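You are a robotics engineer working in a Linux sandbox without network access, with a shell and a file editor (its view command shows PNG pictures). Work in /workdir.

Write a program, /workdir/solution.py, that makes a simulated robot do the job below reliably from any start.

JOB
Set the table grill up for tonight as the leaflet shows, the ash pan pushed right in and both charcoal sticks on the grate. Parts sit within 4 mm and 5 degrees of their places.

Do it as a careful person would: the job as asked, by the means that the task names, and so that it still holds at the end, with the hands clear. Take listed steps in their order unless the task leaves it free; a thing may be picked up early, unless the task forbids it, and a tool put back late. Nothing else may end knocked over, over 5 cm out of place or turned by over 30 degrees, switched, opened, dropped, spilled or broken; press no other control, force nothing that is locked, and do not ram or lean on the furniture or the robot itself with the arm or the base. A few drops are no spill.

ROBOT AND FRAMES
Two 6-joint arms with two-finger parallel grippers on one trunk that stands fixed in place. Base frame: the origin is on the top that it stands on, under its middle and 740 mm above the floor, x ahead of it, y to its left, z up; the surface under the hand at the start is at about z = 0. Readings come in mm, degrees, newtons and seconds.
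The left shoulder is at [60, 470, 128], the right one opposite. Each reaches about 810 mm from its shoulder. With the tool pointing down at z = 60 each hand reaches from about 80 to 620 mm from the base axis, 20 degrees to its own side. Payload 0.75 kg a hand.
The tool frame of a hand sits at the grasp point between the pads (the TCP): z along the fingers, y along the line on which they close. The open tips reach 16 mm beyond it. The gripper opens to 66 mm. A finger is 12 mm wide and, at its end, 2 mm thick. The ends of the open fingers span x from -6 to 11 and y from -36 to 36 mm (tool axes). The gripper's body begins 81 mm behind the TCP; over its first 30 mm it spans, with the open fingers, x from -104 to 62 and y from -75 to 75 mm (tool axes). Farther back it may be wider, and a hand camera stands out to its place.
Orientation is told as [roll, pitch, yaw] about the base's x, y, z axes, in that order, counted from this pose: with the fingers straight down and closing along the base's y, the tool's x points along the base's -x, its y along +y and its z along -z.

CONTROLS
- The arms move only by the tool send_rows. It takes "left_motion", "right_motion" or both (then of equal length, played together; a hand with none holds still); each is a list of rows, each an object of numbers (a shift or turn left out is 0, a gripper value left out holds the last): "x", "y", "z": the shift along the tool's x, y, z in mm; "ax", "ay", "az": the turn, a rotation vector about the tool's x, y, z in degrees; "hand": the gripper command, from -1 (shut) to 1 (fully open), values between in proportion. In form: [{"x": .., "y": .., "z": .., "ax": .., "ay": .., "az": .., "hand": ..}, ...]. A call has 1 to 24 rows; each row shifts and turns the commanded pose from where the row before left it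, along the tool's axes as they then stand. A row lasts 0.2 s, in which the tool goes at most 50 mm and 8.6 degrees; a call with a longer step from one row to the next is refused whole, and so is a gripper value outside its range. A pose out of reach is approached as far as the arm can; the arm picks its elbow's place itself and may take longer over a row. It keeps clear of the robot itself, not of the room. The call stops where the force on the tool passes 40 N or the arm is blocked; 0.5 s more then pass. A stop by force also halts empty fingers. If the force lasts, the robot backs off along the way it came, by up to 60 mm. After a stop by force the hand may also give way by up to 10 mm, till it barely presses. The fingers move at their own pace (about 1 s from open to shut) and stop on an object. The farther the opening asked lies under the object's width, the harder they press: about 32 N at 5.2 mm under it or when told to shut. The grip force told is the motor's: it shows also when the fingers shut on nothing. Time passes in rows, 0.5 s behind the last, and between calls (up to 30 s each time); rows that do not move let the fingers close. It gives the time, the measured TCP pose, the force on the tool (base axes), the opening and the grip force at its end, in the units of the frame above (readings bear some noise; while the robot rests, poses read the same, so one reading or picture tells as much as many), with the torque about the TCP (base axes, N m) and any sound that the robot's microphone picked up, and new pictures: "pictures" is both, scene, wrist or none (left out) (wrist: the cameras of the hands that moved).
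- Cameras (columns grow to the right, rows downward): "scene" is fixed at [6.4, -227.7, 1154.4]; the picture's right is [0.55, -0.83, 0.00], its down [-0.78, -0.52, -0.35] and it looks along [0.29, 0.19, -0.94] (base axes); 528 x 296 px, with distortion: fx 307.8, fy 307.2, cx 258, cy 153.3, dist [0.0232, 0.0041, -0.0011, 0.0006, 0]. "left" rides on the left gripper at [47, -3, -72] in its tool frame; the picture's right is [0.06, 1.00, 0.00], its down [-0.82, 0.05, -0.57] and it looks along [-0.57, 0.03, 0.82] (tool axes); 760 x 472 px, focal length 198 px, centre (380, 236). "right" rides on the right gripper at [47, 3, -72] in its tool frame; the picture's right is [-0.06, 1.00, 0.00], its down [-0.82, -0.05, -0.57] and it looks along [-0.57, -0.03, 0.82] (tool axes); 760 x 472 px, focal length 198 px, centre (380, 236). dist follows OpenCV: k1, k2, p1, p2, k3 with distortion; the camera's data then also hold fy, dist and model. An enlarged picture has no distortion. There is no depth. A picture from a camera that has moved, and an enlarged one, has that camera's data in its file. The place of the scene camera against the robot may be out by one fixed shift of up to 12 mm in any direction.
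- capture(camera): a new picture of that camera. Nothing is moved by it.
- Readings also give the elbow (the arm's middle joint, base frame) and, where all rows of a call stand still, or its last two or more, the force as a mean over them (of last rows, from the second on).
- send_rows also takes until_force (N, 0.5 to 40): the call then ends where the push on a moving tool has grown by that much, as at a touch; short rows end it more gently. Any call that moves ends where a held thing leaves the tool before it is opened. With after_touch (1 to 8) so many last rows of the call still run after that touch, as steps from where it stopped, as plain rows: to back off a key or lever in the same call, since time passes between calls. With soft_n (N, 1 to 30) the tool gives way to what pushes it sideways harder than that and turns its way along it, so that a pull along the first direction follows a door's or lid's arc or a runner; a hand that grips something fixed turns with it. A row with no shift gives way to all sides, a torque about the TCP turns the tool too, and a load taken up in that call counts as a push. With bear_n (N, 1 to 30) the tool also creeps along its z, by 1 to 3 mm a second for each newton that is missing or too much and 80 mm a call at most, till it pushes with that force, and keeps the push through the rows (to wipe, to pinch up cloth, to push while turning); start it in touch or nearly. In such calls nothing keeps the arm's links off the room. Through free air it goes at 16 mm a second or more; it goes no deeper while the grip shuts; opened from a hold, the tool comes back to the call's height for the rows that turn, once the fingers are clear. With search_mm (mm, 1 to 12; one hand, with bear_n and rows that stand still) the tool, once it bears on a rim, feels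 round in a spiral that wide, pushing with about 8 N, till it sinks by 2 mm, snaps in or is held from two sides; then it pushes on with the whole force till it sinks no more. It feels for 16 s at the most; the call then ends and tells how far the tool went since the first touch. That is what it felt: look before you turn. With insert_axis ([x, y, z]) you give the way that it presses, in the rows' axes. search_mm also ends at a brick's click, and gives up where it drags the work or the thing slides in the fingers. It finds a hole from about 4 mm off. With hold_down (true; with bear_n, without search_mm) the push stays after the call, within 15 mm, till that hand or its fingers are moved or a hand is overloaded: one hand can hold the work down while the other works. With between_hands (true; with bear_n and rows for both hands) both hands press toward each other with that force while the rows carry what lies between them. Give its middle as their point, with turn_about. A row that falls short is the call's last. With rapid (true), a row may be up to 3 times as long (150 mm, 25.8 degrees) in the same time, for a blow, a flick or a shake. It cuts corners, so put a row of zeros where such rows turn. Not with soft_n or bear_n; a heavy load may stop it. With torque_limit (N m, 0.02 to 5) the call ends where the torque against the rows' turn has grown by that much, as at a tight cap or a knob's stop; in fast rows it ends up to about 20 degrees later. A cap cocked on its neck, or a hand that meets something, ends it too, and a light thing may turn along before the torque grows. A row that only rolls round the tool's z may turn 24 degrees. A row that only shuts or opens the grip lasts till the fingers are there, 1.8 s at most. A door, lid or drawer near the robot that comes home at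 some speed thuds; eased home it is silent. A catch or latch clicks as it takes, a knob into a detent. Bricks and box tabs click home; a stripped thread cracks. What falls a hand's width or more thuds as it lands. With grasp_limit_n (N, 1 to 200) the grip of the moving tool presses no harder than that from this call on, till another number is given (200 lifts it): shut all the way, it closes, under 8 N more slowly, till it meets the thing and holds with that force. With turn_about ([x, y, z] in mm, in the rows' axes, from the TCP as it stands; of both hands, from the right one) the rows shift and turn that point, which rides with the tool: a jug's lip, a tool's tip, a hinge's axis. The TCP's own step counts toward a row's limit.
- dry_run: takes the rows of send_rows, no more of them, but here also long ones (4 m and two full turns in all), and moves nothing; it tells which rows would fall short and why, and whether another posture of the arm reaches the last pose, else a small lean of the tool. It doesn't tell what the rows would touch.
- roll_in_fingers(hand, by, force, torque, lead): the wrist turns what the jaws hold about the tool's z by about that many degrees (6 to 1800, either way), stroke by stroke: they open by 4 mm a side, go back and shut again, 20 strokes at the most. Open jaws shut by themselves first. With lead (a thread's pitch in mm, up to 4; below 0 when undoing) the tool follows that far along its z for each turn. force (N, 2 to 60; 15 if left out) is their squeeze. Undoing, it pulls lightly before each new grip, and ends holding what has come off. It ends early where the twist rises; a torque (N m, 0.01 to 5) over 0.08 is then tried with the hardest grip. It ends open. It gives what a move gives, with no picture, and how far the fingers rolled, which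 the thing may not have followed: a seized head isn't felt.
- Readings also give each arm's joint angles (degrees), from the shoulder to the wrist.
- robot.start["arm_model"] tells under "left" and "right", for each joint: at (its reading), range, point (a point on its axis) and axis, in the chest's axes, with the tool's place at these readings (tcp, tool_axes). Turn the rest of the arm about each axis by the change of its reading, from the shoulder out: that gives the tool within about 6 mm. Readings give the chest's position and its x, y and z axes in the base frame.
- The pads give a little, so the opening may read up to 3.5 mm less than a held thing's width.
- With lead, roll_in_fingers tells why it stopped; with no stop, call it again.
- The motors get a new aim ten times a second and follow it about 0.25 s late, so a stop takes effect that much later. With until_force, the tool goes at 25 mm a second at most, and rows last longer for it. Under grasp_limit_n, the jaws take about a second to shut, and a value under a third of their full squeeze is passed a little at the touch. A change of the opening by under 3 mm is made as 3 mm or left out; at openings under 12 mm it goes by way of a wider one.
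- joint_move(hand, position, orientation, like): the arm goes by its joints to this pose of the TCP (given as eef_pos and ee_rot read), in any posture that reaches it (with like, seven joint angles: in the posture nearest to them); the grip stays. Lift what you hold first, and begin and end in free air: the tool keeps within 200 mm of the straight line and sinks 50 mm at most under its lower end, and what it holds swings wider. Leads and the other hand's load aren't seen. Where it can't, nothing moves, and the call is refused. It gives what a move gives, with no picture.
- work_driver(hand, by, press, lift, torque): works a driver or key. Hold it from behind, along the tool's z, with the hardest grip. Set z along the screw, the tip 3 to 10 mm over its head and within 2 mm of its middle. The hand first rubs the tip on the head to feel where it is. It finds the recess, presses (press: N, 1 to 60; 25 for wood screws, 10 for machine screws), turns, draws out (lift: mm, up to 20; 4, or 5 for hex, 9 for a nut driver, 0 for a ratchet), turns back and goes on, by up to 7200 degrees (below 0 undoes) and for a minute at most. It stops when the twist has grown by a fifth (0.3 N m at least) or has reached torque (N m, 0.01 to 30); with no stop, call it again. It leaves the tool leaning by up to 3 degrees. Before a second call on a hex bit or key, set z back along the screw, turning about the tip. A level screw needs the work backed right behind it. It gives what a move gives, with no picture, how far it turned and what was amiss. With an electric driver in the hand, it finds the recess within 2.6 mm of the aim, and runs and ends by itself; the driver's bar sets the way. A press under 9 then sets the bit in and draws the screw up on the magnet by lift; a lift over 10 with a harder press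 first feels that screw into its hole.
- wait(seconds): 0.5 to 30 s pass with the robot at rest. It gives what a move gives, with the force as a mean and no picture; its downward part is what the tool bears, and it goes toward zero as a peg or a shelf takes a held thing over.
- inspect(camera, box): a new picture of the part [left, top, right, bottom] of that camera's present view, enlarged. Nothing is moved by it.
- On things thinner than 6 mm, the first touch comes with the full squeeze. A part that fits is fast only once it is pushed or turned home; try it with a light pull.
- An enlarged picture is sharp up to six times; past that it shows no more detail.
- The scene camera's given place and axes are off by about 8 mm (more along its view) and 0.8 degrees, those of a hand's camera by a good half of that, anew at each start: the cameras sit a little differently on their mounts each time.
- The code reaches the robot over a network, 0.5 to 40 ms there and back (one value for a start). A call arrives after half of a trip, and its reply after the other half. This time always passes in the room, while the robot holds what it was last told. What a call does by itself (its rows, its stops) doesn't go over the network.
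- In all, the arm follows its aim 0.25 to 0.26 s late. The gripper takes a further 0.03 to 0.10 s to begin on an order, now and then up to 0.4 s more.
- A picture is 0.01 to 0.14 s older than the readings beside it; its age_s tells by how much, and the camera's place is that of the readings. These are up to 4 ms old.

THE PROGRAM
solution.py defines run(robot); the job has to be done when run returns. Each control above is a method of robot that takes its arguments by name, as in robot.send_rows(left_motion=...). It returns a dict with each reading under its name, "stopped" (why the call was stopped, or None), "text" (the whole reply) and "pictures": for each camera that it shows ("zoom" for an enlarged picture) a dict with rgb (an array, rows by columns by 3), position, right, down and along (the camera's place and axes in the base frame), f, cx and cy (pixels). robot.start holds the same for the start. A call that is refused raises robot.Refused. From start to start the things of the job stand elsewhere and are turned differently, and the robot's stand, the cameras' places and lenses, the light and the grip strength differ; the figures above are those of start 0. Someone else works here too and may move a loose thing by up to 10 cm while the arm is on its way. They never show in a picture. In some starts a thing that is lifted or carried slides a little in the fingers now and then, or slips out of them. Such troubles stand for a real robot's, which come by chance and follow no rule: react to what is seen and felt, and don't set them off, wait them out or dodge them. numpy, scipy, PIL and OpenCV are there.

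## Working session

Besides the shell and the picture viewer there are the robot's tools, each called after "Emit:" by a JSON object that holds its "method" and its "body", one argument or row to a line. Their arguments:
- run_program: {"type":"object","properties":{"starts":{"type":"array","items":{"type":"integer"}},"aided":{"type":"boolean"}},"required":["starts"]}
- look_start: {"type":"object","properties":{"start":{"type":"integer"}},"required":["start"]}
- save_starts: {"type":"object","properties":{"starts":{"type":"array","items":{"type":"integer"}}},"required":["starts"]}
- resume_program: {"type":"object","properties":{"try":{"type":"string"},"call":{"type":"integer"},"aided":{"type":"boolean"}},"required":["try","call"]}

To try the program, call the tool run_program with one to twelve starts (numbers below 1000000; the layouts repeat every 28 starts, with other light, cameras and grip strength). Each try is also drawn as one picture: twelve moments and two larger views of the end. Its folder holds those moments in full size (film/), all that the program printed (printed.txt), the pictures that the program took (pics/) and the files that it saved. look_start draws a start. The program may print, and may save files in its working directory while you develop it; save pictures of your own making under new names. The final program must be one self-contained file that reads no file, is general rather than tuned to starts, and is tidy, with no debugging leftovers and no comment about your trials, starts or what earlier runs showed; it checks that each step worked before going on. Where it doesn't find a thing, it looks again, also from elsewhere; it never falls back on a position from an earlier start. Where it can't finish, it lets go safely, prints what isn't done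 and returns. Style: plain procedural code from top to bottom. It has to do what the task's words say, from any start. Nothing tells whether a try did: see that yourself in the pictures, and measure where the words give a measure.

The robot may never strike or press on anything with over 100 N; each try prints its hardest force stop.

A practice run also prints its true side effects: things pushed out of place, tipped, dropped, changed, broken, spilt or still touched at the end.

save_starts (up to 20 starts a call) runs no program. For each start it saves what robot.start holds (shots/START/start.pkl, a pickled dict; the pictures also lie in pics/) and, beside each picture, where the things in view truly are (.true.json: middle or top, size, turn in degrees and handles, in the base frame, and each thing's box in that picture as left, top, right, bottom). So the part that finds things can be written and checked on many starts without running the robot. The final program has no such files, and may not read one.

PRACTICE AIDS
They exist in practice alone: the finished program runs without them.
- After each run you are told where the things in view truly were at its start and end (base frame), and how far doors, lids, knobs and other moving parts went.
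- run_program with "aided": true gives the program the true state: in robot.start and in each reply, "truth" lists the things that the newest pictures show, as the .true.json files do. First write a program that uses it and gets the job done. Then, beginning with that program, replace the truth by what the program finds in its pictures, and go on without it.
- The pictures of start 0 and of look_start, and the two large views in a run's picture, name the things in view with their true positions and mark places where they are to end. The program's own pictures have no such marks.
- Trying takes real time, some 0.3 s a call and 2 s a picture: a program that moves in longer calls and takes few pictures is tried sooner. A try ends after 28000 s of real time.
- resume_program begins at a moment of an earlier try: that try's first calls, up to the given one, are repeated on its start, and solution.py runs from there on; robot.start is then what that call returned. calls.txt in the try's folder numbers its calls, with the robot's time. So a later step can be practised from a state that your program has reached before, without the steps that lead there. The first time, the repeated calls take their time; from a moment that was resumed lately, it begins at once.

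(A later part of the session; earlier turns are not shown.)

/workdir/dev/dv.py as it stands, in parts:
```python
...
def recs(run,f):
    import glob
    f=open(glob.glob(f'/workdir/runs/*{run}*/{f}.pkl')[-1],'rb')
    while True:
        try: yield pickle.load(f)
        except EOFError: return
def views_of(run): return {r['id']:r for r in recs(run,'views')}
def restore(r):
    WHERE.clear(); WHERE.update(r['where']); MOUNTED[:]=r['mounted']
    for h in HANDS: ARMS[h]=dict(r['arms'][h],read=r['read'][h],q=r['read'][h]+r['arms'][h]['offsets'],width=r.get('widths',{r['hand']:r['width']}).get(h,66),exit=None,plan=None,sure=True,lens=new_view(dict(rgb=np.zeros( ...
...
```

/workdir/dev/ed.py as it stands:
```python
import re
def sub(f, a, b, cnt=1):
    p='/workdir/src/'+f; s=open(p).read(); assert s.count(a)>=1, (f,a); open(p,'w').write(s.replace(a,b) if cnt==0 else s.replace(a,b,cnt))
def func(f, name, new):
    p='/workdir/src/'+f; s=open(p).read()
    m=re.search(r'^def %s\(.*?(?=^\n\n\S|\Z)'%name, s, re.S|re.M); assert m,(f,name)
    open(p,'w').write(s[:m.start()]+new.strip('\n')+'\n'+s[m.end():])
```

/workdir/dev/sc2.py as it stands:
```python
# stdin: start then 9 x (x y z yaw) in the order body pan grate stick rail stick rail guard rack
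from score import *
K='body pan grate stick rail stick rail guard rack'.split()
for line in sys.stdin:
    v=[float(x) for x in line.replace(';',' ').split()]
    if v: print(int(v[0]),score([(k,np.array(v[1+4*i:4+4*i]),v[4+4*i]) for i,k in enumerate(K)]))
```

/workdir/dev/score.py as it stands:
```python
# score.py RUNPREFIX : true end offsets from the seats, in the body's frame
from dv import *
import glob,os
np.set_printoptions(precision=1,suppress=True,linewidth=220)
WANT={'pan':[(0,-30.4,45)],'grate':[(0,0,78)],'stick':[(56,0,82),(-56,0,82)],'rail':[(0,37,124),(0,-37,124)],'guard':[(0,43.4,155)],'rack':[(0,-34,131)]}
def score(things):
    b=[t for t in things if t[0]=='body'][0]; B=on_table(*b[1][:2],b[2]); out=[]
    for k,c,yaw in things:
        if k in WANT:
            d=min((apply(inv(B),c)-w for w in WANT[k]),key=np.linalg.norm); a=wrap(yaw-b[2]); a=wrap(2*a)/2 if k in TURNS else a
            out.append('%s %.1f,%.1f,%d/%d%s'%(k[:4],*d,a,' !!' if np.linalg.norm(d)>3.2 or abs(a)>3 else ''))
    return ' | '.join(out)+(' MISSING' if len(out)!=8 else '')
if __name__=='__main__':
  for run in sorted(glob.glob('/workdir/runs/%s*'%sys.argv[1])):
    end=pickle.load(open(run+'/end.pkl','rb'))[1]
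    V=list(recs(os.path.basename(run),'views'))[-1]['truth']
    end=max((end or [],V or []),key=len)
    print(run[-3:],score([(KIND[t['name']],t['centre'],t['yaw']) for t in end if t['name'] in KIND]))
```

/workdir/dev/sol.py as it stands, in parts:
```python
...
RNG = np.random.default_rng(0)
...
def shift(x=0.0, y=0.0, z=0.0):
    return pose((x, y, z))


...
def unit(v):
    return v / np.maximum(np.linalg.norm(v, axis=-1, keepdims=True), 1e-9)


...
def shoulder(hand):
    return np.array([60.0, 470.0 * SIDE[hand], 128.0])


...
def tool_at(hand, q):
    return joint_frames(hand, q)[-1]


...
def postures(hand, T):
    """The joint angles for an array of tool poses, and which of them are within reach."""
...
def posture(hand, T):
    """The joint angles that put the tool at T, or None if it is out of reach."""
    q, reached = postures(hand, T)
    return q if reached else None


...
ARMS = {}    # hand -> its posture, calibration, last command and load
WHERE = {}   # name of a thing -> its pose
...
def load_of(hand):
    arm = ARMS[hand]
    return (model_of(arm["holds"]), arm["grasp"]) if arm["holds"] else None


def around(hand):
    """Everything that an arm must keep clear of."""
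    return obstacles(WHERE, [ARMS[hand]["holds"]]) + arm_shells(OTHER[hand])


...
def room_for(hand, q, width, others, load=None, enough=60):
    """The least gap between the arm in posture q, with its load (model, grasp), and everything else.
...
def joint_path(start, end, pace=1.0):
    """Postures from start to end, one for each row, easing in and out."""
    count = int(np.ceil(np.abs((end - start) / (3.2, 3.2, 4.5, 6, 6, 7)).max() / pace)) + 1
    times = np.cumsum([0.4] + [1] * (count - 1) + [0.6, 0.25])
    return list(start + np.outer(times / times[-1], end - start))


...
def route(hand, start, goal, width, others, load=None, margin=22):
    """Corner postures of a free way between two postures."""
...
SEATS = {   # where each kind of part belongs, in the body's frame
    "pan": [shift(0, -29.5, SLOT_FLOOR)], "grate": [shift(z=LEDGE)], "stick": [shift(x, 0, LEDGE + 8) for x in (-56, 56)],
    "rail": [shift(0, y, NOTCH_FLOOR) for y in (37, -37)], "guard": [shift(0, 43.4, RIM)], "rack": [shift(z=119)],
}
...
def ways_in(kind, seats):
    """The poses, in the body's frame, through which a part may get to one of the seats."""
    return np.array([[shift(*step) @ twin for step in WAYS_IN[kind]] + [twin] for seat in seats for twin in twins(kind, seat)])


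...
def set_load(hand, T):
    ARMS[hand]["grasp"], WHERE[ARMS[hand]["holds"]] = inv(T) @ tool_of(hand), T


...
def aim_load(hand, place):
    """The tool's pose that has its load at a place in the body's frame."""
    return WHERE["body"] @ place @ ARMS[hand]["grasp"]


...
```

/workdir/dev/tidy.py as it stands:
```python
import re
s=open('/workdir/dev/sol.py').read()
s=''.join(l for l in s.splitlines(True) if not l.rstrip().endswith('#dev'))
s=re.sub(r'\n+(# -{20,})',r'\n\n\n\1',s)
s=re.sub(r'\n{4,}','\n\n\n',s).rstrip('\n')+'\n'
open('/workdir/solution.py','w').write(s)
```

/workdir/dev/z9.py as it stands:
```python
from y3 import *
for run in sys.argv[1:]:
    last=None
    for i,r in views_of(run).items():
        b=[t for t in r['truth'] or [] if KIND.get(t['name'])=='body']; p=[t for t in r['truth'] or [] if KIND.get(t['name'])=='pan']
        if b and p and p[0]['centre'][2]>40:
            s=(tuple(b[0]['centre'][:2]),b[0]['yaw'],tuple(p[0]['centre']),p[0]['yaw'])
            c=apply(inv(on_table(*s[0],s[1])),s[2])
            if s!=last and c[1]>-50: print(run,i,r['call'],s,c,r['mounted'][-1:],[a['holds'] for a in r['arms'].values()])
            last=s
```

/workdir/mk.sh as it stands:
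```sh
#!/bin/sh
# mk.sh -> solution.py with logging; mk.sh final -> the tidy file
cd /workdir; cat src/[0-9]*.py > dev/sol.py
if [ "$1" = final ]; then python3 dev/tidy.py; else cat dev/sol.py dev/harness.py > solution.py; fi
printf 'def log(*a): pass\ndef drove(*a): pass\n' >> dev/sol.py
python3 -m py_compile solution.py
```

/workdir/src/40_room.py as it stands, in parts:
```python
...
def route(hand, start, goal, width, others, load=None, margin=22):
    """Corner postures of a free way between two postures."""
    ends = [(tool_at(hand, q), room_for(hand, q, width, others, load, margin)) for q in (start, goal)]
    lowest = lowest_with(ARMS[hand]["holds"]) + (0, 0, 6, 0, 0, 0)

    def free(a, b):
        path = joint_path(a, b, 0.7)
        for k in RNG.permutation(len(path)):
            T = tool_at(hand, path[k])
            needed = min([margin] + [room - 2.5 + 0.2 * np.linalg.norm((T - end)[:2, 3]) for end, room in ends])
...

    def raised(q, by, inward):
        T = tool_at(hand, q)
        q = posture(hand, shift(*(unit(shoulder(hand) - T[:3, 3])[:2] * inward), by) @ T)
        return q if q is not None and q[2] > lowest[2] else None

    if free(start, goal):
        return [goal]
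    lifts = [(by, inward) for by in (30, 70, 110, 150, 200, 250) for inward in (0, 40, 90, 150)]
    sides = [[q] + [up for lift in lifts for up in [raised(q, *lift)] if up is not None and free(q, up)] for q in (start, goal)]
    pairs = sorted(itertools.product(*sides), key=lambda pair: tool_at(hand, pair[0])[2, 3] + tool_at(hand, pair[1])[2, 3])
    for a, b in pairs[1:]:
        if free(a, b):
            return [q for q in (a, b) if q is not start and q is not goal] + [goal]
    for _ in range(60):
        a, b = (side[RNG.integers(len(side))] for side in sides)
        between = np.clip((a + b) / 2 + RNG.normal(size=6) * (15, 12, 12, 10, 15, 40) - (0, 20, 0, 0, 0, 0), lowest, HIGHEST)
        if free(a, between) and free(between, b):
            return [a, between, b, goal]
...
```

View /workdir/runs/034_start317/film.png

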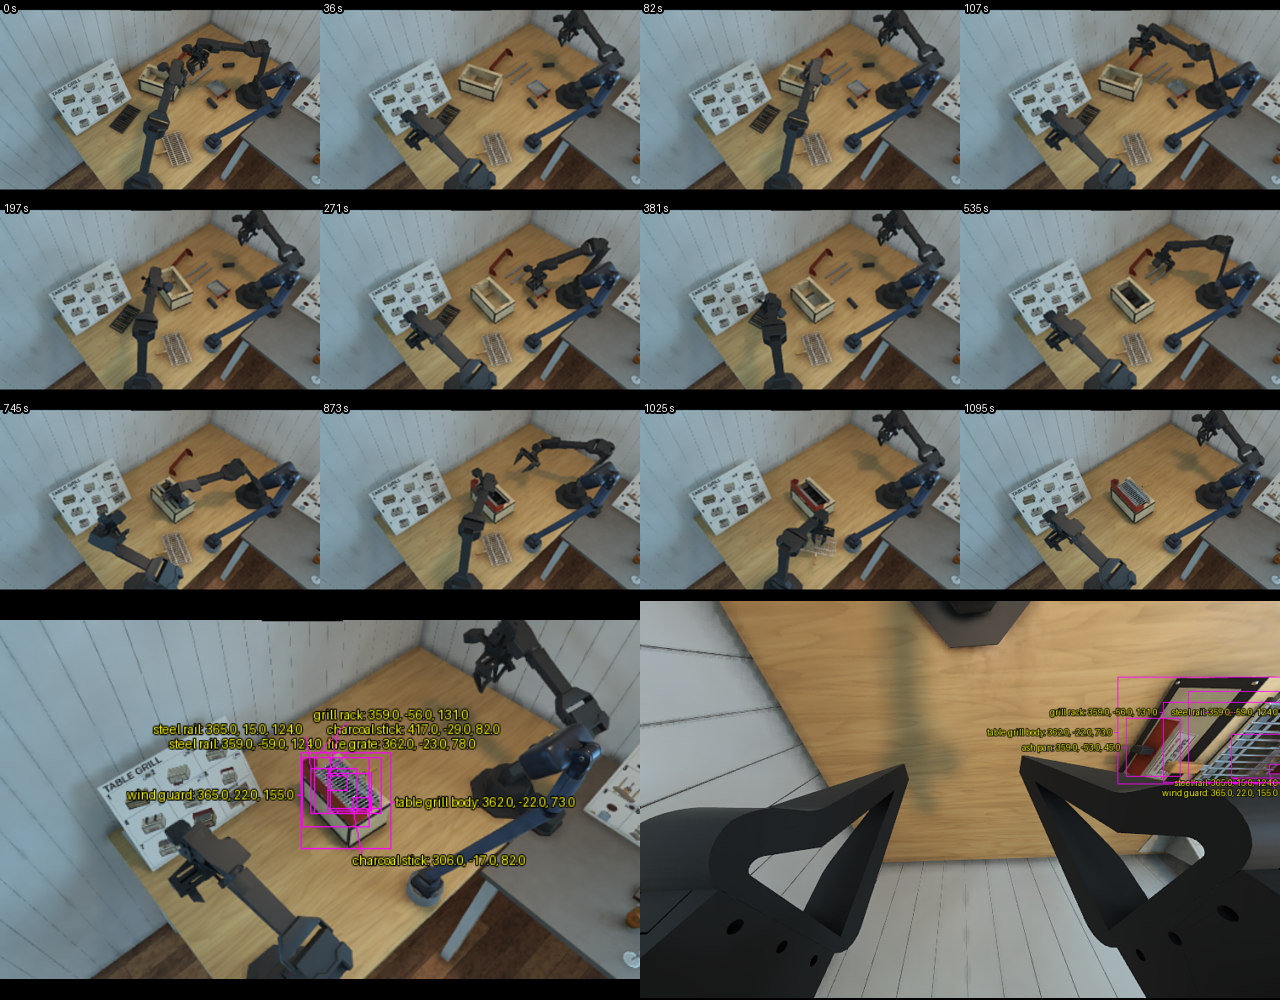

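```bash
cd /workdir/dev; export OMP_NUM_THREADS=1 OPENBLAS_NUM_THREADS=1; python3 z9.py 032_start183 032_start184 032_start186 032_start187 032_start188 032_start189 032_start193 032_start195 032_start201 | awk '{print}' | sed 's/((.*))//' | cut -c1-150; grep -h -B4 -A3 "down pan" ../runs/034_start315/log.txt ../runs/034_start311/log.txt | cut -c1-150
```

```text
032_start183 30 102 ((267.0, 97.0), -5.0, (262.0, 53.0, 48.0), -5.0) [ -1.1 -44.3  48. ] [] [None, 'pan']
032_start183 31 104 ((267.0, 97.0), -5.0, (264.0, 66.0, 45.0), -5.0) [ -0.3 -31.1  45. ] [] [None, 'pan']
032_start184 46 178 ((394.0, -2.0), -170.0, (241.0, -286.0, 68.0), -70.0) [200.  253.1  68. ] [] [None, 'pan']
032_start184 47 181 ((394.0, -2.0), -170.0, (111.0, -162.0, 71.0), -167.0) [306.5 108.4  71. ] [] [None, 'pan']
032_start184 52 204 ((394.0, -2.0), -170.0, (112.0, -167.0, 73.0), -166.0) [306.4 113.5  73. ] [] ['pan', None]
032_start184 58 230 ((394.0, -2.0), -170.0, (388.0, 41.0, 47.0), -170.0) [ -1.6 -43.4  47. ] [] ['pan', None]
032_start184 59 234 ((394.0, -2.0), -170.0, (390.0, 29.0, 45.0), -170.0) [ -1.4 -31.2  45. ] [] ['pan', None]
032_start186 24 82 ((369.0, 219.0), 174.0, (287.0, -118.0, 71.0), -92.0) [ 46.3 343.7  71. ] [] ['pan', None]
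032_start186 28 98 ((369.0, 219.0), 174.0, (374.0, 262.0, 46.0), 174.0) [ -0.5 -43.3  46. ] [] ['pan', None]
032_start186 29 101 ((369.0, 219.0), 174.0, (373.0, 251.0, 45.0), 174.0) [ -0.6 -32.2  45. ] [] ['pan', None]
032_start186 30 107 ((369.0, 219.0), 174.0, (374.0, 251.0, 45.0), 174.0) [ -1.6 -32.3  45. ] [] [None, None]
032_start187 65 194 ((389.0, -56.0), -21.0, (373.0, -97.0, 47.0), -21.0) [ -0.2 -44.   47. ] [] [None, 'pan']
032_start187 66 196 ((389.0, -56.0), -21.0, (378.0, -86.0, 45.0), -21.0) [  0.5 -31.9  45. ] [] [None, 'pan']
032_start188 30 102 ((320.0, -54.0), -6.0, (314.0, -99.0, 47.0), -5.0) [ -1.3 -45.4  47. ] [] [None, 'pan']
032_start188 31 106 ((320.0, -54.0), -6.0, (318.0, -86.0, 45.0), -6.0) [  1.4 -32.   45. ] [] [None, 'pan']
032_start189 24 79 ((430.0, -152.0), -171.0, (260.0, -406.0, 68.0), -72.0) [207.6 224.3  68. ] [] [None, 'pan']
032_start189 25 82 ((430.0, -152.0), -171.0, (48.0, -181.0, 75.0), 138.0) [381.8 -31.1  75. ] [] [None, 'pan']
032_start189 30 104 ((430.0, -152.0), -171.0, (46.0, -179.0, 69.0), 138.0) [383.5 -33.4  69. ] [] ['pan', None]
032_start189 34 123 ((430.0, -152.0), -171.0, (423.0, -109.0, 46.0), -171.0) [  0.2 -43.6  46. ] [] ['pan', None]
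032_start189 35 126 ((430.0, -152.0), -171.0, (426.0, -121.0, 45.0), -171.0) [ -0.9 -31.2  45. ] [] ['pan', None]
032_start193 20 57 ((438.0, 214.0), -170.0, (194.0, -92.0, 71.0), -94.0) [293.4 259.   71. ] [] [None, 'pan']
032_start193 21 60 ((438.0, 214.0), -170.0, (172.0, -85.0, 72.0), 167.0) [313.9 248.3  72. ] [] [None, 'pan']
032_start193 26 82 ((438.0, 214.0), -170.0, (173.0, -85.0, 71.0), 168.0) [312.9 248.4  71. ] [] ['pan', None]
032_start193 30 101 ((438.0, 214.0), -170.0, (430.0, 257.0, 47.0), -170.0) [  0.4 -43.7  47. ] [] ['pan', None]
032_start193 31 103 ((438.0, 214.0), -170.0, (433.0, 245.0, 45.0), -170.0) [ -0.5 -31.4  45. ] [] ['pan', None]
032_start195 36 105 ((395.0, -59.0), -4.0, (391.0, -101.0, 47.0), -4.0) [ -1.1 -42.2  47. ] [] [None, 'pan']
032_start195 37 109 ((395.0, -59.0), -4.0, (395.0, -90.0, 45.0), -4.0) [  2.2 -30.9  45. ] [] [None, 'pan']
032_start195 38 111 ((395.0, -59.0), -4.0, (390.0, -103.0, 47.0), -4.0) [ -1.9 -44.2  47. ] [] [None, 'pan']
032_start195 39 114 ((395.0, -59.0), -4.0, (392.0, -90.0, 45.0), -4.0) [ -0.8 -31.1  45. ] [] [None, 'pan']
032_start201 36 124 ((297.0, -35.0), -28.0, (276.0, -74.0, 46.0), -28.0) [ -0.2 -44.3  46. ] [] [None, 'pan']
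032_start201 37 128 ((297.0, -35.0), -28.0, (281.0, -62.0, 45.0), -28.0) [ -1.5 -31.4  45. ] [] [None, 'pan']
108 t240 settled pan [ 0.2 -0.3 -0.1 -0.1 -0.1  0. ]
109 t242 ease [-0.1  3.4 -1.5  0.2 -0.2  0.3] [-12.2 -10.8   2.5]
110 t242 observe body #31 0.88/0.88/197 [-0.1  0.1  0.3  0.2  0.   0. ]
110 t242 load pan #31 0.77/0.59/63 [ 0.   0.1  0.2  0.1 -0.1 -0. ]
110 t242 down pan 0 [-1.3 -0.7  0.3  0.4 -0.1  0.3] -0.4
116 t249 observe body #32 0.85/0.75/321 [ 0.2  0.   0.1 -0.1 -0.1 -0.1]
116 t249 observe pan #32 0.86/0.78/96 [1.5 0.9 0.  0.9 0.1 0.1]
116 t249 sits pan [-1.5 -0.9 -0.  -0.9 -0.1 -0.1] [1.9 1.2] 0.86
--
226 t438 settled pan [-0.4  0.3 -0.2 -0.5 -0.3  0.2]
227 t440 ease [-1.2 -3.6 -0.9 -0.2 -0.2  0. ] [-11.1  19.6   8. ]
228 t440 observe body #55 0.85/0.85/150 [-0.   0.1 -0.2  0.   0.   0.1]
228 t440 load pan #55 0.82/0.75/59 [-0.1  0.2  0.3  0.2  0.1  0.1]
228 t440 down pan 0 [ 1.7 -0.6  0.4  0.2  0.1 -0. ] -0.6
230 t442 observe body #56 0.87/0.86/120 [ 0.3  0.   0.3  0.1 -0.  -0. ]
230 t442 load pan #56 0.87/0.78/65 [-0.1 -0.2 -0.2 -0.1  0.1  0. ]
231 t444 settled pan [ 0.2 -0.9  0.9  0.2  0.   0.2]
232 t445 ease [-1.2 -3.9 -1.1 -0.1 -0.1  0. ] [-8.5 14.8  5.3]
233 t446 observe body #57 0.86/0.86/151 [-0.3 -0.2  0.  -0.1  0.   0. ]
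233 t446 load pan #57 0.82/0.73/59 [-0.1  0.1  0.3  0.2  0.   0.1]
233 t446 down pan 1 [ 0.5 -0.5  0.1 -0.1  0.  -0. ] -0.4
239 t452 observe body #58 0.90/0.89/319 [ 0.1 -0.1 -0.4 -0.1 -0.  -0.1]
239 t452 observe pan #58 0.88/0.76/93 [-0.3  0.5 -0.3 -0.2  0.1  0.1]
239 t452 sits pan [ 0.3 -0.5  0.3  0.2 -0.1 -0.1] [0.8 0.6] 0.88
```

```bash
cd /workdir/dev; export OMP_NUM_THREADS=1 OPENBLAS_NUM_THREADS=1; cat > z14.py <<'E'
from dv import *
import sol
V=views_of('034_start317'); r=V[132]; restore(r)
print(WHERE['rack'][:3,3], ARMS['left']['q'], room_for('left',ARMS['left']['q'],27,around('left'),load_of('left'),60))
ARMS['left']['width']=27
for way in ways_in('rack',SEATS['rack']):
    T=aim_load('left',way[0]); q=posture('left',T); print(q)
    if q is None: continue
    print(room_for('left',q,27,around('left'),load_of('left'),60))
    for k in range(5):
        t=time.time()
        try: c=route('left',ARMS['left']['q'],q,27,around('left'),load_of('left')); print(len(c),[tool_at('left',x)[:3,3].round() for x in c],time.time()-t)
        except Trouble as e: print(e,time.time()-t)
E
python3 z14.py; grep -n "plan rack" ../runs/034_start317/log.txt
```

```text
[122.42 171.48  54.86] [ 84.81   7.99 111.71 -10.45  78.   -26.  ] 16.224903699867017
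[ 54.15  38.03  42.39  13.21  84.52 138.8 ]
9.599998
3 [array([ 92., 317., 231.]), array([362., -26., 220.]), array([362., -26., 190.])] 0.5005476474761963
3 [array([ 92., 317., 231.]), array([362., -26., 220.]), array([362., -26., 190.])] 0.47327160835266113
3 [array([ 92., 317., 231.]), array([362., -26., 220.]), array([362., -26., 190.])] 0.47721433639526367
3 [array([ 92., 317., 231.]), array([362., -26., 220.]), array([362., -26., 190.])] 0.44913458824157715
3 [array([ 92., 317., 231.]), array([362., -26., 220.]), array([362., -26., 190.])] 0.5334014892578125
335:505 t880 plan rack left [-0.  -0.3 -0.9]
368:558 t999 plan rack left [-0.  -0.3 -0.9]
```

```bash
cd /workdir/dev; export OMP_NUM_THREADS=1 OPENBLAS_NUM_THREADS=1; cat > z14.py <<'E'
from dv import *
import sol
V=views_of('034_start317'); r=V[132]; restore(r)
f=[f for f in recs('034_start317','fits') if f['id']==132][-1]
set_load('left',f['fit']['pose'])
hand='left'; ARMS['left']['width']=26.7
others,load=around(hand),load_of(hand)
q0=ARMS[hand]['q']; print(room_for(hand,q0,26.7,others,load,60))
for way in ways_in('rack',SEATS['rack']):
    T=aim_load('left',way[0]); q=posture('left',T); print(q)
    print(room_for('left',q,27,around('left'),load_of('left'),60))
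    for k in range(3):
        t=time.time()
        try: c=route('left',q0,q,26.7,others,load); print(len(c),[tool_at('left',x)[:3,3].round() for x in c],time.time()-t)
        except Trouble as e: print(e,time.time()-t)
for name,qq in (('start',q0),('goal',q)):
  T=tool_at(hand,qq)
  for by in (30,70,110,150,200,250):
    row=[]
    for inward in (0,40,90,150):
        u=posture(hand, shift(*(unit(shoulder(hand) - T[:3, 3])[:2] * inward), by) @ T)
        row.append('   -   ' if u is None else '%3.0f/%3.0f'%(u[2],min(room_for(hand,x,26.7,others,load,40) for x in joint_path(qq,u,.7))))
    print(name,by,row)
E
python3 z14.py
```

```text
16.208464107507183
[ 54.15  38.98  40.53  13.27  86.12 139.16]
9.599998
no free way for the left arm 3.726437568664551
no free way for the left arm 4.050686597824097
no free way for the left arm 3.930604934692383
start 30 ['109/ 17', '117/ 17', '127/  9', '137/-22']
start 70 ['104/ 16', '112/ 17', '122/ 14', '132/ -7']
start 110 [' 98/ 15', '107/ 18', '116/ 17', '125/  7']
start 150 [' 91/ 12', '100/ 18', '109/ 18', '118/ 18']
start 200 [' 81/ 13', ' 90/ 16', ' 99/ 18', '108/ 18']
start 250 ['   -   ', '   -   ', '   -   ', '   -   ']
goal 30 [' 28/ 10', ' 54/  3', ' 72/ -0', ' 88/  1']
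goal 70 ['   -   ', ' 41/  7', ' 63/  5', ' 81/  3']
goal 110 ['   -   ', '   -   ', ' 51/  7', ' 71/  7']
goal 150 ['   -   ', '   -   ', ' 32/  7', ' 59/  7']
goal 200 ['   -   ', '   -   ', '   -   ', ' 37/  7']
goal 250 ['   -   ', '   -   ', '   -   ', '   -   ']
```

```bash
cd /workdir/dev; export OMP_NUM_THREADS=1 OPENBLAS_NUM_THREADS=1; cat > e1.py <<'E'
from ed import *
sub('40_room.py','''    def raised(q, by, inward):
        T = tool_at(hand, q)
        q = posture(hand, shift(*(unit(shoulder(hand) - T[:3, 3])[:2] * inward), by) @ T)
        return q if q is not None and q[2] > lowest[2] else None
''','''    def retreats(q):
        T = tool_at(hand, q)
        inward = unit(shoulder(hand) - T[:3, 3])[:2]
        steps = [(*(inward * back), up) for up in (30, 70, 110, 150, 200, 250) for back in (0, 40, 90, 150)]
        steps += list(RNG.uniform((-150, -150, 0), (150, 150, 120), (60, 3))) if margin <= 12 else []
        return [up for step in steps for up in [posture(hand, shift(*step) @ T)] if up is not None and up[2] > lowest[2] and free(q, up)]
''')
sub('40_room.py','''    lifts = [(by, inward) for by in (30, 70, 110, 150, 200, 250) for inward in (0, 40, 90, 150)]
    sides = [[q] + [up for lift in lifts for up in [raised(q, *lift)] if up is not None and free(q, up)] for q in (start, goal)]
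''','''    sides = [[q] + retreats(q) for q in (start, goal)]
''')
sub('40_room.py','''    """Corner postures of a free way between two postures."""''','''    """Corner postures of a free way between two postures: up and inward first, else with less margin and any way round."""''')
E
python3 e1.py; cd ..; ./mk.sh; cd dev; python3 z14.py | head -6
```

```text
16.208464107507183
[ 54.15  38.98  40.53  13.27  86.12 139.16]
9.599998
3 [array([123., 172., 151.]), array([313.,   1., 288.]), array([362., -26., 190.])] 2.6081326007843018
4 [array([102., 246., 152.]), array([ 68., 258., 313.]), array([345., -31., 216.]), array([362., -26., 190.])] 3.146416425704956
3 [array([114., 211., 111.]), array([280., -18., 292.]), array([362., -26., 190.])] 2.786325693130493
```

```bash
cd /workdir; ./mk.sh final; cp -r src /tmp/src_bak8; cp solution.py /tmp/final_v1.py; wc -l solution.py; grep -nE "#dev|pickle|open\(|truth|aided" solution.py | grep -v way_open; grep -n "#" solution.py | grep -v "# -----" | cut -c1-40,100-230 | head -30; md5sum solution.py
```

```text
2133 solution.py
117:                  (0.05, 0.05, 0.05)colour over the table's
330:HEAVINESS = {"pan": 0.05, "grate": 012}   # what a load adds to the arm's sag
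591:ON_ITS_BACK = shift(z=30) @ turn(0, 
691:ROBOT = {}   # "link": the robot's c
692:ARMS = {}    # hand -> its posture, 
693:WHERE = {}   # name of a thing -> it
694:MOUNTED = []   # the parts that sit 
695:FAILED = []   # (hand, tool pose) of
696:MISSED = []   # (name, pose) of each
1221:PAD = shift(2, 0, 10)   # the middl
1242:SEATS = {   # where each kind of pa
1246:WAYS_IN = {   # the shifts from its
1254:HAND_OVER = 3.0   # what it costs t
1438:GYRATION = 115.0   # how far from i
1738:WATCHED = ("rail", "guard", "rack") so that the other one watches
1739:PLAY = {"pan": 2.4, "grate": 2.4, "w far off a part may be and still go in
1740:HELD_BY_SEAT = ("rail", "guard")   
1741:# How far from its seat a part is cs must stay over the grate's ribs.
1743:SIDESTEPS = ((0, 0), (0, 0), (0, 0.))   # in parts of the play
2017:OVER = {"grate": ("stick", "rail", what lies over a part once it is in
ccfd5ad66730c977c87e49e716373899  solution.py
```

Emit:
{"method": "run_program", "body": {
  "starts": [320,321,322,323,324,325,326,327,328,329],
  "aided": false
}}

```text
start 320: the program ran to its end; ended at 867 s after 482 calls; force stops 0; side effects: none; picture: runs/035_start320/film.png
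truly, at the start (base frame, mm): table grill body middle [243.0, -79.0, 73.0], turned 127.0 degrees; ash pan middle [275.0, -425.0, 17.0], turned -103.0 degrees; fire grate middle [501.0, 206.0, 20.0], turned -89.0 degrees; charcoal stick middle [262.0, -291.0, 16.0], turned -132.0 degrees; steel rail middle [556.0, -117.0, 7.0], turned 62.0 degrees; charcoal stick middle [375.0, -563.0, 16.0], turned 173.0 degrees; steel rail middle [415.0, -281.0, 7.0], turned -96.0 degrees; wind guard middle [543.0, -422.0, 30.0], turned -73.0 degrees; grill rack middle [199.0, 208.0, 12.0], turned -77.0 degrees; leaflet middle [673.0, 317.0, 133.0], turned -91.0 degrees
truly, at the end (base frame, mm): table grill body middle [243.0, -79.0, 73.0], turned 127.0 degrees; ash pan middle [268.0, -60.0, 45.0], turned 127.0 degrees; fire grate middle [244.0, -79.0, 78.0], turned 127.0 degrees; charcoal stick middle [209.0, -35.0, 82.0], turned 127.0 degrees; steel rail middle [213.0, -102.0, 124.0], turned 127.0 degrees; charcoal stick middle [276.0, -123.0, 82.0], turned -53.0 degrees; steel rail middle [273.0, -57.0, 124.0], turned -53.0 degrees; wind guard middle [208.0, -105.0, 155.0], turned 127.0 degrees; grill rack middle [269.0, -58.0, 131.0], turned 127.0 degrees
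Trying again: the stick 2 is not where it should be.
The grill is set up.

start 321: the program ran to its end; ended at 1273 s after 736 calls; force stops 0; side effects: none; picture: runs/035_start321/film.png
truly, at the start (base frame, mm): table grill body middle [408.0, 31.0, 73.0], turned -1.0 degrees; ash pan middle [249.0, -313.0, 17.0], turned -95.0 degrees; fire grate middle [463.0, 335.0, 20.0], turned -102.0 degrees; charcoal stick middle [339.0, -140.0, 16.0], turned 89.0 degrees; steel rail middle [426.0, -268.0, 7.0], turned -83.0 degrees; charcoal stick middle [329.0, -441.0, 16.0], turned 148.0 degrees; steel rail middle [222.0, -36.0, 7.0], turned -79.0 degrees; wind guard middle [610.0, -250.0, 30.0], turned -66.0 degrees; grill rack middle [194.0, 298.0, 12.0], turned 165.0 degrees
truly, at the end (base frame, mm): table grill body middle [408.0, 31.0, 73.0], turned -1.0 degrees; ash pan middle [408.0, 0.0, 45.0], turned -1.0 degrees; fire grate middle [409.0, 31.0, 78.0], turned 179.0 degrees; charcoal stick middle [352.0, 33.0, 82.0], turned 179.0 degrees; steel rail middle [408.0, -5.0, 124.0], turned 179.0 degrees; charcoal stick middle [464.0, 32.0, 82.0], turned 179.0 degrees; steel rail middle [408.0, 68.0, 124.0], turned 179.0 degrees; wind guard middle [410.0, 75.0, 155.0], turned -1.0 degrees; grill rack middle [408.0, -2.0, 131.0], turned -1.0 degrees
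Trying again: the left arm was stopped in row 5 (left hand): the held thing left the tool.
Trying again: the right arm was stopped in row 6 (right hand): the held thing left the tool.
Trying again: the rail 1 did not go in.
The grill is set up.

start 322: the program ran to its end; ended at 890 s after 518 calls; force stops 0; side effects: none; picture: runs/035_start322/film.png
truly, at the start (base frame, mm): table grill body middle [385.0, 171.0, 73.0], turned -91.0 degrees; ash pan middle [213.0, -144.0, 17.0], turned -92.0 degrees; fire grate middle [355.0, 471.0, 20.0], turned -103.0 degrees; charcoal stick middle [236.0, 15.0, 16.0], turned -77.0 degrees; steel rail middle [336.0, -152.0, 7.0], turned -96.0 degrees; charcoal stick middle [170.0, -320.0, 16.0], turned 33.0 degrees; steel rail middle [612.0, 98.0, 7.0], turned -146.0 degrees; wind guard middle [421.0, -122.0, 30.0], turned -91.0 degrees; grill rack middle [142.0, 210.0, 12.0], turned -5.0 degrees; leaflet middle [616.0, 566.0, 133.0], turned -92.0 degrees
truly, at the end (base frame, mm): table grill body middle [385.0, 171.0, 73.0], turned -91.0 degrees; ash pan middle [354.0, 171.0, 45.0], turned -91.0 degrees; fire grate middle [384.0, 174.0, 78.0], turned -91.0 degrees; charcoal stick middle [386.0, 229.0, 82.0], turned 89.0 degrees; steel rail middle [348.0, 173.0, 124.0], turned -91.0 degrees; charcoal stick middle [384.0, 117.0, 82.0], turned -91.0 degrees; steel rail middle [422.0, 172.0, 124.0], turned 89.0 degrees; wind guard middle [429.0, 170.0, 155.0], turned -91.0 degrees; grill rack middle [352.0, 172.0, 131.0], turned -91.0 degrees; leaflet middle [616.0, 566.0, 133.0], turned -92.0 degrees
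Trying again: the pan is not where it should be.
The grill is set up.

start 323: the program ran to its end; ended at 852 s after 489 calls; force stops 0; side effects: none; picture: runs/035_start323/film.png
truly, at the start (base frame, mm): table grill body middle [267.0, 97.0, 73.0], turned -5.0 degrees; ash pan middle [261.0, -325.0, 17.0], turned 76.0 degrees; fire grate middle [490.0, 305.0, 20.0], turned -82.0 degrees; charcoal stick middle [276.0, -157.0, 16.0], turned -16.0 degrees; steel rail middle [396.0, -193.0, 7.0], turned -81.0 degrees; charcoal stick middle [398.0, -464.0, 16.0], turned -107.0 degrees; steel rail middle [679.0, -293.0, 7.0], turned -84.0 degrees; wind guard middle [504.0, -231.0, 30.0], turned -107.0 degrees; grill rack middle [278.0, 341.0, 12.0], turned -22.0 degrees; leaflet middle [675.0, 375.0, 133.0], turned -90.0 degrees
truly, at the end (base frame, mm): table grill body middle [267.0, 97.0, 73.0], turned -5.0 degrees; ash pan middle [264.0, 66.0, 45.0], turned -5.0 degrees; fire grate middle [267.0, 97.0, 78.0], turned 175.0 degrees; charcoal stick middle [210.0, 101.0, 82.0], turned -5.0 degrees; steel rail middle [271.0, 134.0, 124.0], turned -5.0 degrees; charcoal stick middle [322.0, 92.0, 82.0], turned -5.0 degrees; steel rail middle [264.0, 61.0, 124.0], turned 175.0 degrees; wind guard middle [271.0, 140.0, 155.0], turned -6.0 degrees; grill rack middle [264.0, 64.0, 131.0], turned -5.0 degrees
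The grill is set up.

start 324: the program ran to its end; ended at 1030 s after 584 calls; force stops 0; side effects: none; picture: runs/035_start324/film.png
truly, at the start (base frame, mm): table grill body middle [470.0, 16.0, 73.0], turned 173.0 degrees; ash pan middle [242.0, -286.0, 17.0], turned -70.0 degrees; fire grate middle [476.0, 336.0, 20.0], turned -86.0 degrees; charcoal stick middle [259.0, -58.0, 16.0], turned -40.0 degrees; steel rail middle [681.0, -209.0, 7.0], turned 99.0 degrees; charcoal stick middle [396.0, -518.0, 16.0], turned 53.0 degrees; steel rail middle [388.0, -210.0, 7.0], turned -94.0 degrees; wind guard middle [534.0, -310.0, 30.0], turned -93.0 degrees; grill rack middle [159.0, 211.0, 12.0], turned 98.0 degrees; leaflet middle [669.0, 354.0, 133.0], turned -89.0 degrees
truly, at the end (base frame, mm): table grill body middle [386.0, -4.0, 73.0], turned -171.0 degrees; ash pan middle [382.0, 28.0, 45.0], turned -171.0 degrees; fire grate middle [387.0, -2.0, 78.0], turned -171.0 degrees; charcoal stick middle [330.0, -14.0, 82.0], turned 9.0 degrees; steel rail middle [392.0, -39.0, 124.0], turned 9.0 degrees; charcoal stick middle [441.0, 5.0, 82.0], turned -171.0 degrees; steel rail middle [381.0, 34.0, 124.0], turned -171.0 degrees; wind guard middle [392.0, -47.0, 155.0], turned -171.0 degrees; grill rack middle [380.0, 30.0, 131.0], turned -171.0 degrees
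Trying again: the rail 1 is not where it should be.
The grill is set up.

start 325: the program ran to its end; ended at 1031 s after 580 calls; force stops 0; side effects: none; picture: runs/035_start325/film.png
truly, at the start (base frame, mm): table grill body middle [603.0, 203.0, 73.0], turned -154.0 degrees; ash pan middle [222.0, -98.0, 17.0], turned -77.0 degrees; fire grate middle [457.0, 484.0, 20.0], turned -69.0 degrees; charcoal stick middle [253.0, 16.0, 16.0], turned -87.0 degrees; steel rail middle [374.0, 196.0, 7.0], turned -98.0 degrees; charcoal stick middle [432.0, -264.0, 16.0], turned -117.0 degrees; steel rail middle [466.0, -52.0, 7.0], turned -86.0 degrees; wind guard middle [590.0, -95.0, 30.0], turned -88.0 degrees; grill rack middle [172.0, 180.0, 12.0], turned -81.0 degrees; leaflet middle [662.0, 593.0, 133.0], turned -92.0 degrees
truly, at the end (base frame, mm): table grill body middle [470.0, 194.0, 73.0], turned -159.0 degrees; ash pan middle [458.0, 223.0, 45.0], turned -159.0 degrees; fire grate middle [470.0, 193.0, 78.0], turned -159.0 degrees; charcoal stick middle [417.0, 174.0, 82.0], turned 21.0 degrees; steel rail middle [457.0, 228.0, 124.0], turned 20.0 degrees; charcoal stick middle [522.0, 214.0, 82.0], turned 20.0 degrees; steel rail middle [484.0, 159.0, 124.0], turned 21.0 degrees; wind guard middle [486.0, 153.0, 155.0], turned -159.0 degrees; grill rack middle [459.0, 224.0, 131.0], turned -159.0 degrees
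Trying again: the rail 1 is not where it should be.
The grill is set up.

start 326: the program ran to its end; ended at 1016 s after 559 calls; force stops 0; side effects: none; picture: runs/035_start326/film.png
truly, at the start (base frame, mm): table grill body middle [429.0, 213.0, 73.0], turned 146.0 degrees; ash pan middle [288.0, -119.0, 17.0], turned -92.0 degrees; fire grate middle [482.0, 482.0, 20.0], turned -78.0 degrees; charcoal stick middle [155.0, 155.0, 16.0], turned -95.0 degrees; steel rail middle [403.0, -125.0, 7.0], turned -88.0 degrees; charcoal stick middle [104.0, -219.0, 16.0], turned 171.0 degrees; steel rail middle [491.0, -196.0, 7.0], turned 91.0 degrees; wind guard middle [586.0, -83.0, 30.0], turned -74.0 degrees; grill rack middle [272.0, 537.0, 12.0], turned -116.0 degrees; leaflet middle [674.0, 573.0, 133.0], turned -89.0 degrees
truly, at the end (base frame, mm): table grill body middle [371.0, 219.0, 73.0], turned 173.0 degrees; ash pan middle [375.0, 250.0, 45.0], turned 173.0 degrees; fire grate middle [370.0, 219.0, 78.0], turned 172.0 degrees; charcoal stick middle [315.0, 226.0, 82.0], turned -7.0 degrees; steel rail middle [365.0, 181.0, 124.0], turned -8.0 degrees; charcoal stick middle [425.0, 211.0, 82.0], turned -8.0 degrees; steel rail middle [375.0, 255.0, 124.0], turned -7.0 degrees; wind guard middle [365.0, 175.0, 155.0], turned 173.0 degrees; grill rack middle [375.0, 252.0, 131.0], turned 173.0 degrees
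Trying again: the grate is not where it should be.
Trying again: the right arm was stopped in row 14 (right hand): the held thing left the tool.
The grill is set up.

start 327: the program ran to its end; ended at 896 s after 512 calls; force stops 0; side effects: none; picture: runs/035_start327/film.png
truly, at the start (base frame, mm): table grill body middle [389.0, -56.0, 73.0], turned -21.0 degrees; ash pan middle [285.0, -424.0, 17.0], turned -88.0 degrees; fire grate middle [468.0, 195.0, 20.0], turned -81.0 degrees; charcoal stick middle [279.0, -244.0, 16.0], turned 144.0 degrees; steel rail middle [641.0, -284.0, 7.0], turned 93.0 degrees; charcoal stick middle [527.0, -589.0, 16.0], turned -26.0 degrees; steel rail middle [421.0, -371.0, 7.0], turned 76.0 degrees; wind guard middle [550.0, -349.0, 30.0], turned -89.0 degrees; grill rack middle [206.0, 250.0, 12.0], turned -139.0 degrees; leaflet middle [664.0, 254.0, 133.0], turned -94.0 degrees
truly, at the end (base frame, mm): table grill body middle [389.0, -56.0, 73.0], turned -21.0 degrees; ash pan middle [378.0, -86.0, 45.0], turned -21.0 degrees; fire grate middle [389.0, -57.0, 78.0], turned 159.0 degrees; charcoal stick middle [337.0, -37.0, 82.0], turned 159.0 degrees; steel rail middle [375.0, -90.0, 124.0], turned -21.0 degrees; charcoal stick middle [439.0, -76.0, 82.0], turned -21.0 degrees; steel rail middle [402.0, -22.0, 124.0], turned -21.0 degrees; wind guard middle [405.0, -15.0, 155.0], turned -21.0 degrees; grill rack middle [377.0, -87.0, 131.0], turned -21.0 degrees
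The grill is set up.

start 328: the program ran to its end; ended at 784 s after 449 calls; force stops 0; side effects: none; picture: runs/035_start328/film.png
truly, at the start (base frame, mm): table grill body middle [320.0, -54.0, 73.0], turned -6.0 degrees; ash pan middle [222.0, -344.0, 17.0], turned -87.0 degrees; fire grate middle [437.0, 233.0, 20.0], turned -97.0 degrees; charcoal stick middle [97.0, -119.0, 16.0], turned -78.0 degrees; steel rail middle [447.0, -319.0, 7.0], turned 92.0 degrees; charcoal stick middle [263.0, -512.0, 16.0], turned 145.0 degrees; steel rail middle [383.0, -369.0, 7.0], turned -78.0 degrees; wind guard middle [580.0, -235.0, 30.0], turned -100.0 degrees; grill rack middle [225.0, 243.0, 12.0], turned 53.0 degrees; leaflet middle [629.0, 330.0, 133.0], turned -90.0 degrees
truly, at the end (base frame, mm): table grill body middle [320.0, -54.0, 73.0], turned -6.0 degrees; ash pan middle [319.0, -86.0, 45.0], turned -6.0 degrees; fire grate middle [322.0, -55.0, 78.0], turned 174.0 degrees; charcoal stick middle [265.0, -48.0, 82.0], turned 175.0 degrees; steel rail middle [323.0, -17.0, 124.0], turned -6.0 degrees; charcoal stick middle [376.0, -61.0, 82.0], turned -6.0 degrees; steel rail middle [317.0, -91.0, 124.0], turned -6.0 degrees; wind guard middle [325.0, -11.0, 155.0], turned -6.0 degrees; grill rack middle [318.0, -88.0, 131.0], turned -6.0 degrees
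The grill is set up.

start 329: the program ran to its end; ended at 936 s after 517 calls; force stops 0; side effects: none; picture: runs/035_start329/film.png
truly, at the start (base frame, mm): table grill body middle [490.0, -132.0, 73.0], turned -168.0 degrees; ash pan middle [260.0, -405.0, 17.0], turned -72.0 degrees; fire grate middle [442.0, 177.0, 20.0], turned -86.0 degrees; charcoal stick middle [212.0, -205.0, 16.0], turned -90.0 degrees; steel rail middle [223.0, -48.0, 7.0], turned -158.0 degrees; charcoal stick middle [377.0, -583.0, 16.0], turned -81.0 degrees; steel rail middle [406.0, -397.0, 7.0], turned -86.0 degrees; wind guard middle [539.0, -402.0, 30.0], turned -76.0 degrees; grill rack middle [204.0, 165.0, 12.0], turned 47.0 degrees; leaflet middle [627.0, 287.0, 133.0], turned -90.0 degrees
truly, at the end (base frame, mm): table grill body middle [428.0, -150.0, 73.0], turned -171.0 degrees; ash pan middle [424.0, -119.0, 45.0], turned -171.0 degrees; fire grate middle [428.0, -150.0, 78.0], turned -171.0 degrees; charcoal stick middle [373.0, -159.0, 82.0], turned -171.0 degrees; steel rail middle [435.0, -186.0, 124.0], turned -171.0 degrees; charcoal stick middle [484.0, -142.0, 82.0], turned -171.0 degrees; steel rail middle [423.0, -113.0, 124.0], turned 9.0 degrees; wind guard middle [435.0, -193.0, 155.0], turned -171.0 degrees; grill rack middle [422.0, -118.0, 131.0], turned -171.0 degrees
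Trying again: the right arm was stopped in row 5 (right hand): the held thing left the tool.
The grill is set up.
```

```bash
cd /workdir/dev; export OMP_NUM_THREADS=1 OPENBLAS_NUM_THREADS=1; python3 sc2.py <<'E'
320 243 -79 73 127; 268 -60 45 127; 244 -79 78 127; 209 -35 82 127; 213 -102 124 127; 276 -123 82 -53; 273 -57 124 -53; 208 -105 155 127; 269 -58 131 127
321 408 31 73 -1; 408 0 45 -1; 409 31 78 179; 352 33 82 179; 408 -5 124 179; 464 32 82 179; 408 68 124 179; 410 75 155 -1; 408 -2 131 -1
322 385 171 73 -91; 354 171 45 -91; 384 174 78 -91; 386 229 82 89; 348 173 124 -91; 384 117 82 -91; 422 172 124 89; 429 170 155 -91; 352 172 131 -91
323 267 97 73 -5; 264 66 45 -5; 267 97 78 175; 210 101 82 -5; 271 134 124 -5; 322 92 82 -5; 264 61 124 175; 271 140 155 -6; 264 64 131 -5
324 386 -4 73 -171; 382 28 45 -171; 387 -2 78 -171; 330 -14 82 9; 392 -39 124 9; 441 5 82 -171; 381 34 124 -171; 392 -47 155 -171; 380 30 131 -171
325 470 194 73 -159; 458 223 45 -159; 470 193 78 -159; 417 174 82 21; 457 228 124 20; 522 214 82 20; 484 159 124 21; 486 153 155 -159; 459 224 131 -159
326 371 219 73 173; 375 250 45 173; 370 219 78 172; 315 226 82 -7; 365 181 124 -8; 425 211 82 -8; 375 255 124 -7; 365 175 155 173; 375 252 131 173
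327 389 -56 73 -21; 378 -86 45 -21; 389 -57 78 159; 337 -37 82 159; 375 -90 124 -21; 439 -76 82 -21; 402 -22 124 -21; 405 -15 155 -21; 377 -87 131 -21
328 320 -54 73 -6; 319 -86 45 -6; 322 -55 78 174; 265 -48 82 175; 323 -17 124 -6; 376 -61 82 -6; 317 -91 124 -6; 325 -11 155 -6; 318 -88 131 -6
329 428 -150 73 -171; 424 -119 45 -171; 428 -150 78 -171; 373 -159 82 -171; 435 -186 124 -171; 484 -142 82 -171; 423 -113 124 9; 435 -193 155 -171; 422 -118 131 -171
E
```

```text
320 pan 0.1,-1.0,0/0 | grat -0.6,-0.8,0/0 | stic -0.4,0.7,0/0 | rail -0.3,0.8,0/0 | stic 1.0,0.1,0/0 | rail -0.5,-0.2,0/0 | guar 0.3,0.2,0/0 | rack 1.1,0.6,0/0
321 pan 0.5,-0.6,0/0 | grat 1.0,0.0,0/0 | stic -0.0,1.0,0/0 | rail 0.6,1.0,0/0 | stic -0.0,2.0,0/0 | rail -0.6,-0.0,0/0 | guar 1.2,0.6,0/0 | rack 0.6,1.0,0/0
322 pan 0.5,-0.6,0/0 | grat -3.0,-1.1,0/0 | stic -2.0,-0.0,0/0 | rail -1.4,-0.0,0/0 | stic -2.0,-0.1,0/0 | rail -1.6,-0.0,0/0 | guar 0.2,0.6,0/0 | rack -0.4,1.0,0/0
323 pan -0.3,-0.7,0/0 | grat 0.0,0.0,0/0 | stic -1.1,-1.0,0/0 | rail 0.8,0.2,0/0 | stic -0.8,-0.2,0/0 | rail 0.1,0.9,0/0 | guar 0.2,-0.2,0/-1 | rack -0.1,0.9,0/0
324 pan -1.1,-1.8,0/0 | grat -1.3,-1.8,0/0 | stic 0.9,1.1,0/0 | rail -0.5,-1.5,0/0 | stic 0.3,-0.3,0/0 | rail -1.0,-1.3,0/0 | guar 0.8,0.0,0/0 | rack 0.6,-0.5,0/0
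325 pan 0.8,-1.0,0/0 | grat 0.4,0.9,0/0 | stic 0.6,-0.3,0/0 | rail -0.0,0.6,0/-1 | stic 0.3,-0.0,0/-1 | rail -0.5,0.7,0/0 | guar -0.2,0.6,0/0 | rack -0.5,2.1,0/0
326 pan -0.2,-0.9,0/0 | grat 1.0,0.1,0/-1 | stic 0.4,-0.1,0/0 | rail 1.3,1.4,0/-1 | stic 1.4,1.4,0/-1 | rail 0.4,0.8,0/0 | guar 0.6,1.0,0/0 | rack 0.1,0.8,0/0
327 pan 0.5,-1.5,0/0 | grat 0.4,-0.9,0/0 | stic 0.6,-0.9,0/0 | rail -0.9,0.2,0/0 | stic -2.2,-0.8,0/0 | rail -0.0,-0.6,0/0 | guar 0.2,0.6,0/0 | rack -0.1,0.8,0/0
328 pan 2.4,-1.5,0/0 | grat 2.1,-0.8,0/0 | stic 0.7,0.2,0/1 | rail -0.9,0.1,0/0 | stic 0.4,-1.1,0/0 | rail 0.9,-0.1,0/0 | guar 0.5,-0.1,0/0 | rack 1.6,-0.0,0/0
329 pan -0.9,-0.8,0/0 | grat 0.0,0.0,0/0 | stic -0.3,0.3,0/0 | rail -1.3,-0.3,0/0 | stic -0.6,0.9,0/0 | rail -0.8,-0.3,0/0 | guar -0.2,0.2,0/0 | rack 0.9,1.5,0/0
```

View /workdir/runs/035_start321/film.png

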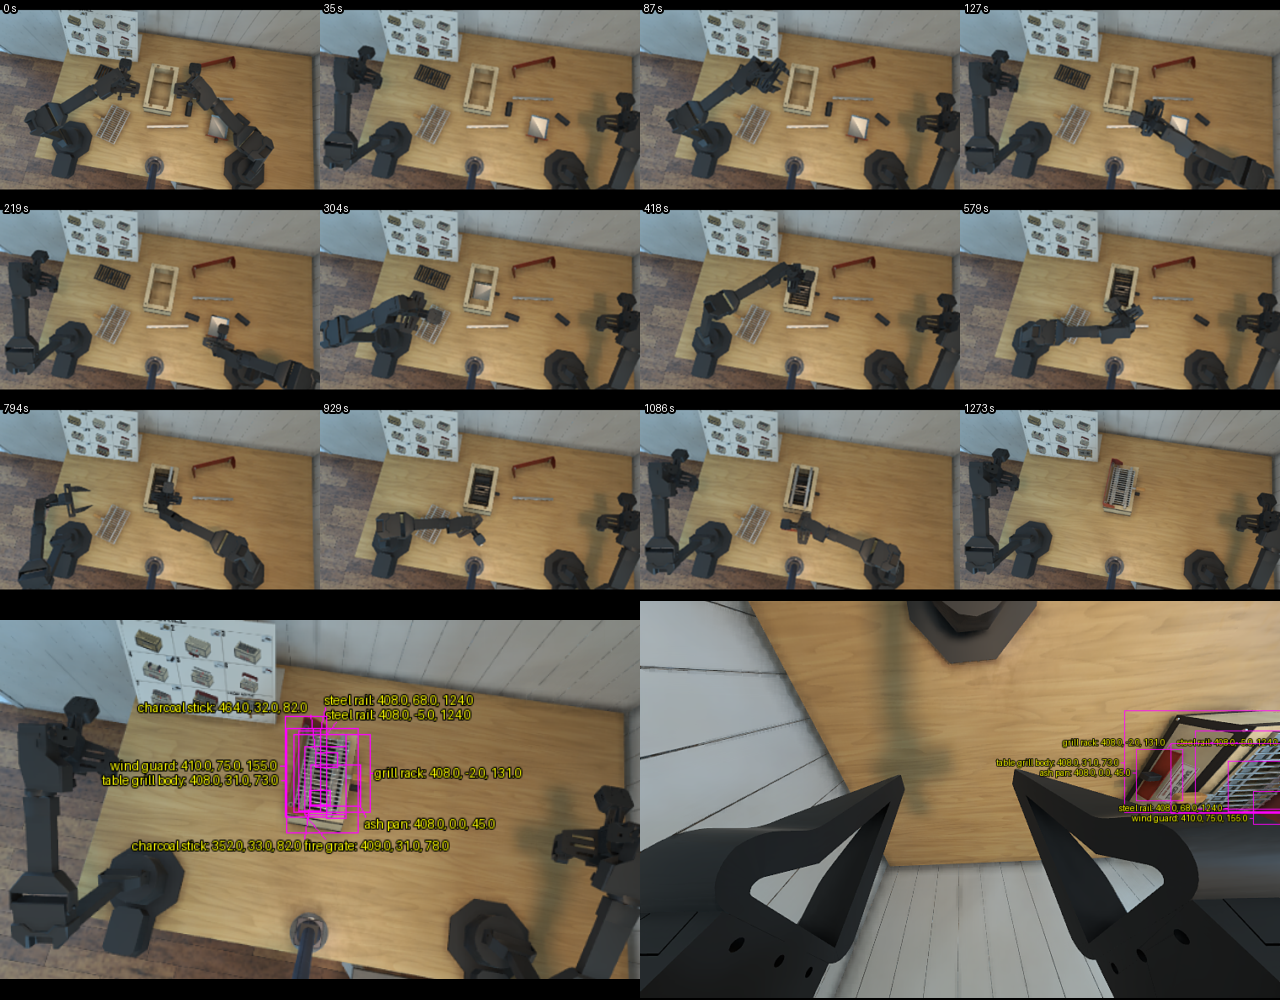

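```bash
cd /workdir; ./mk.sh; ls -la /tmp/final_v1.py; cp /tmp/final_v1.py /workdir/dev/final_v1.py
```

```text
-rw-r--r-- 1 agent agent 104266 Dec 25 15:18 /tmp/final_v1.py
```

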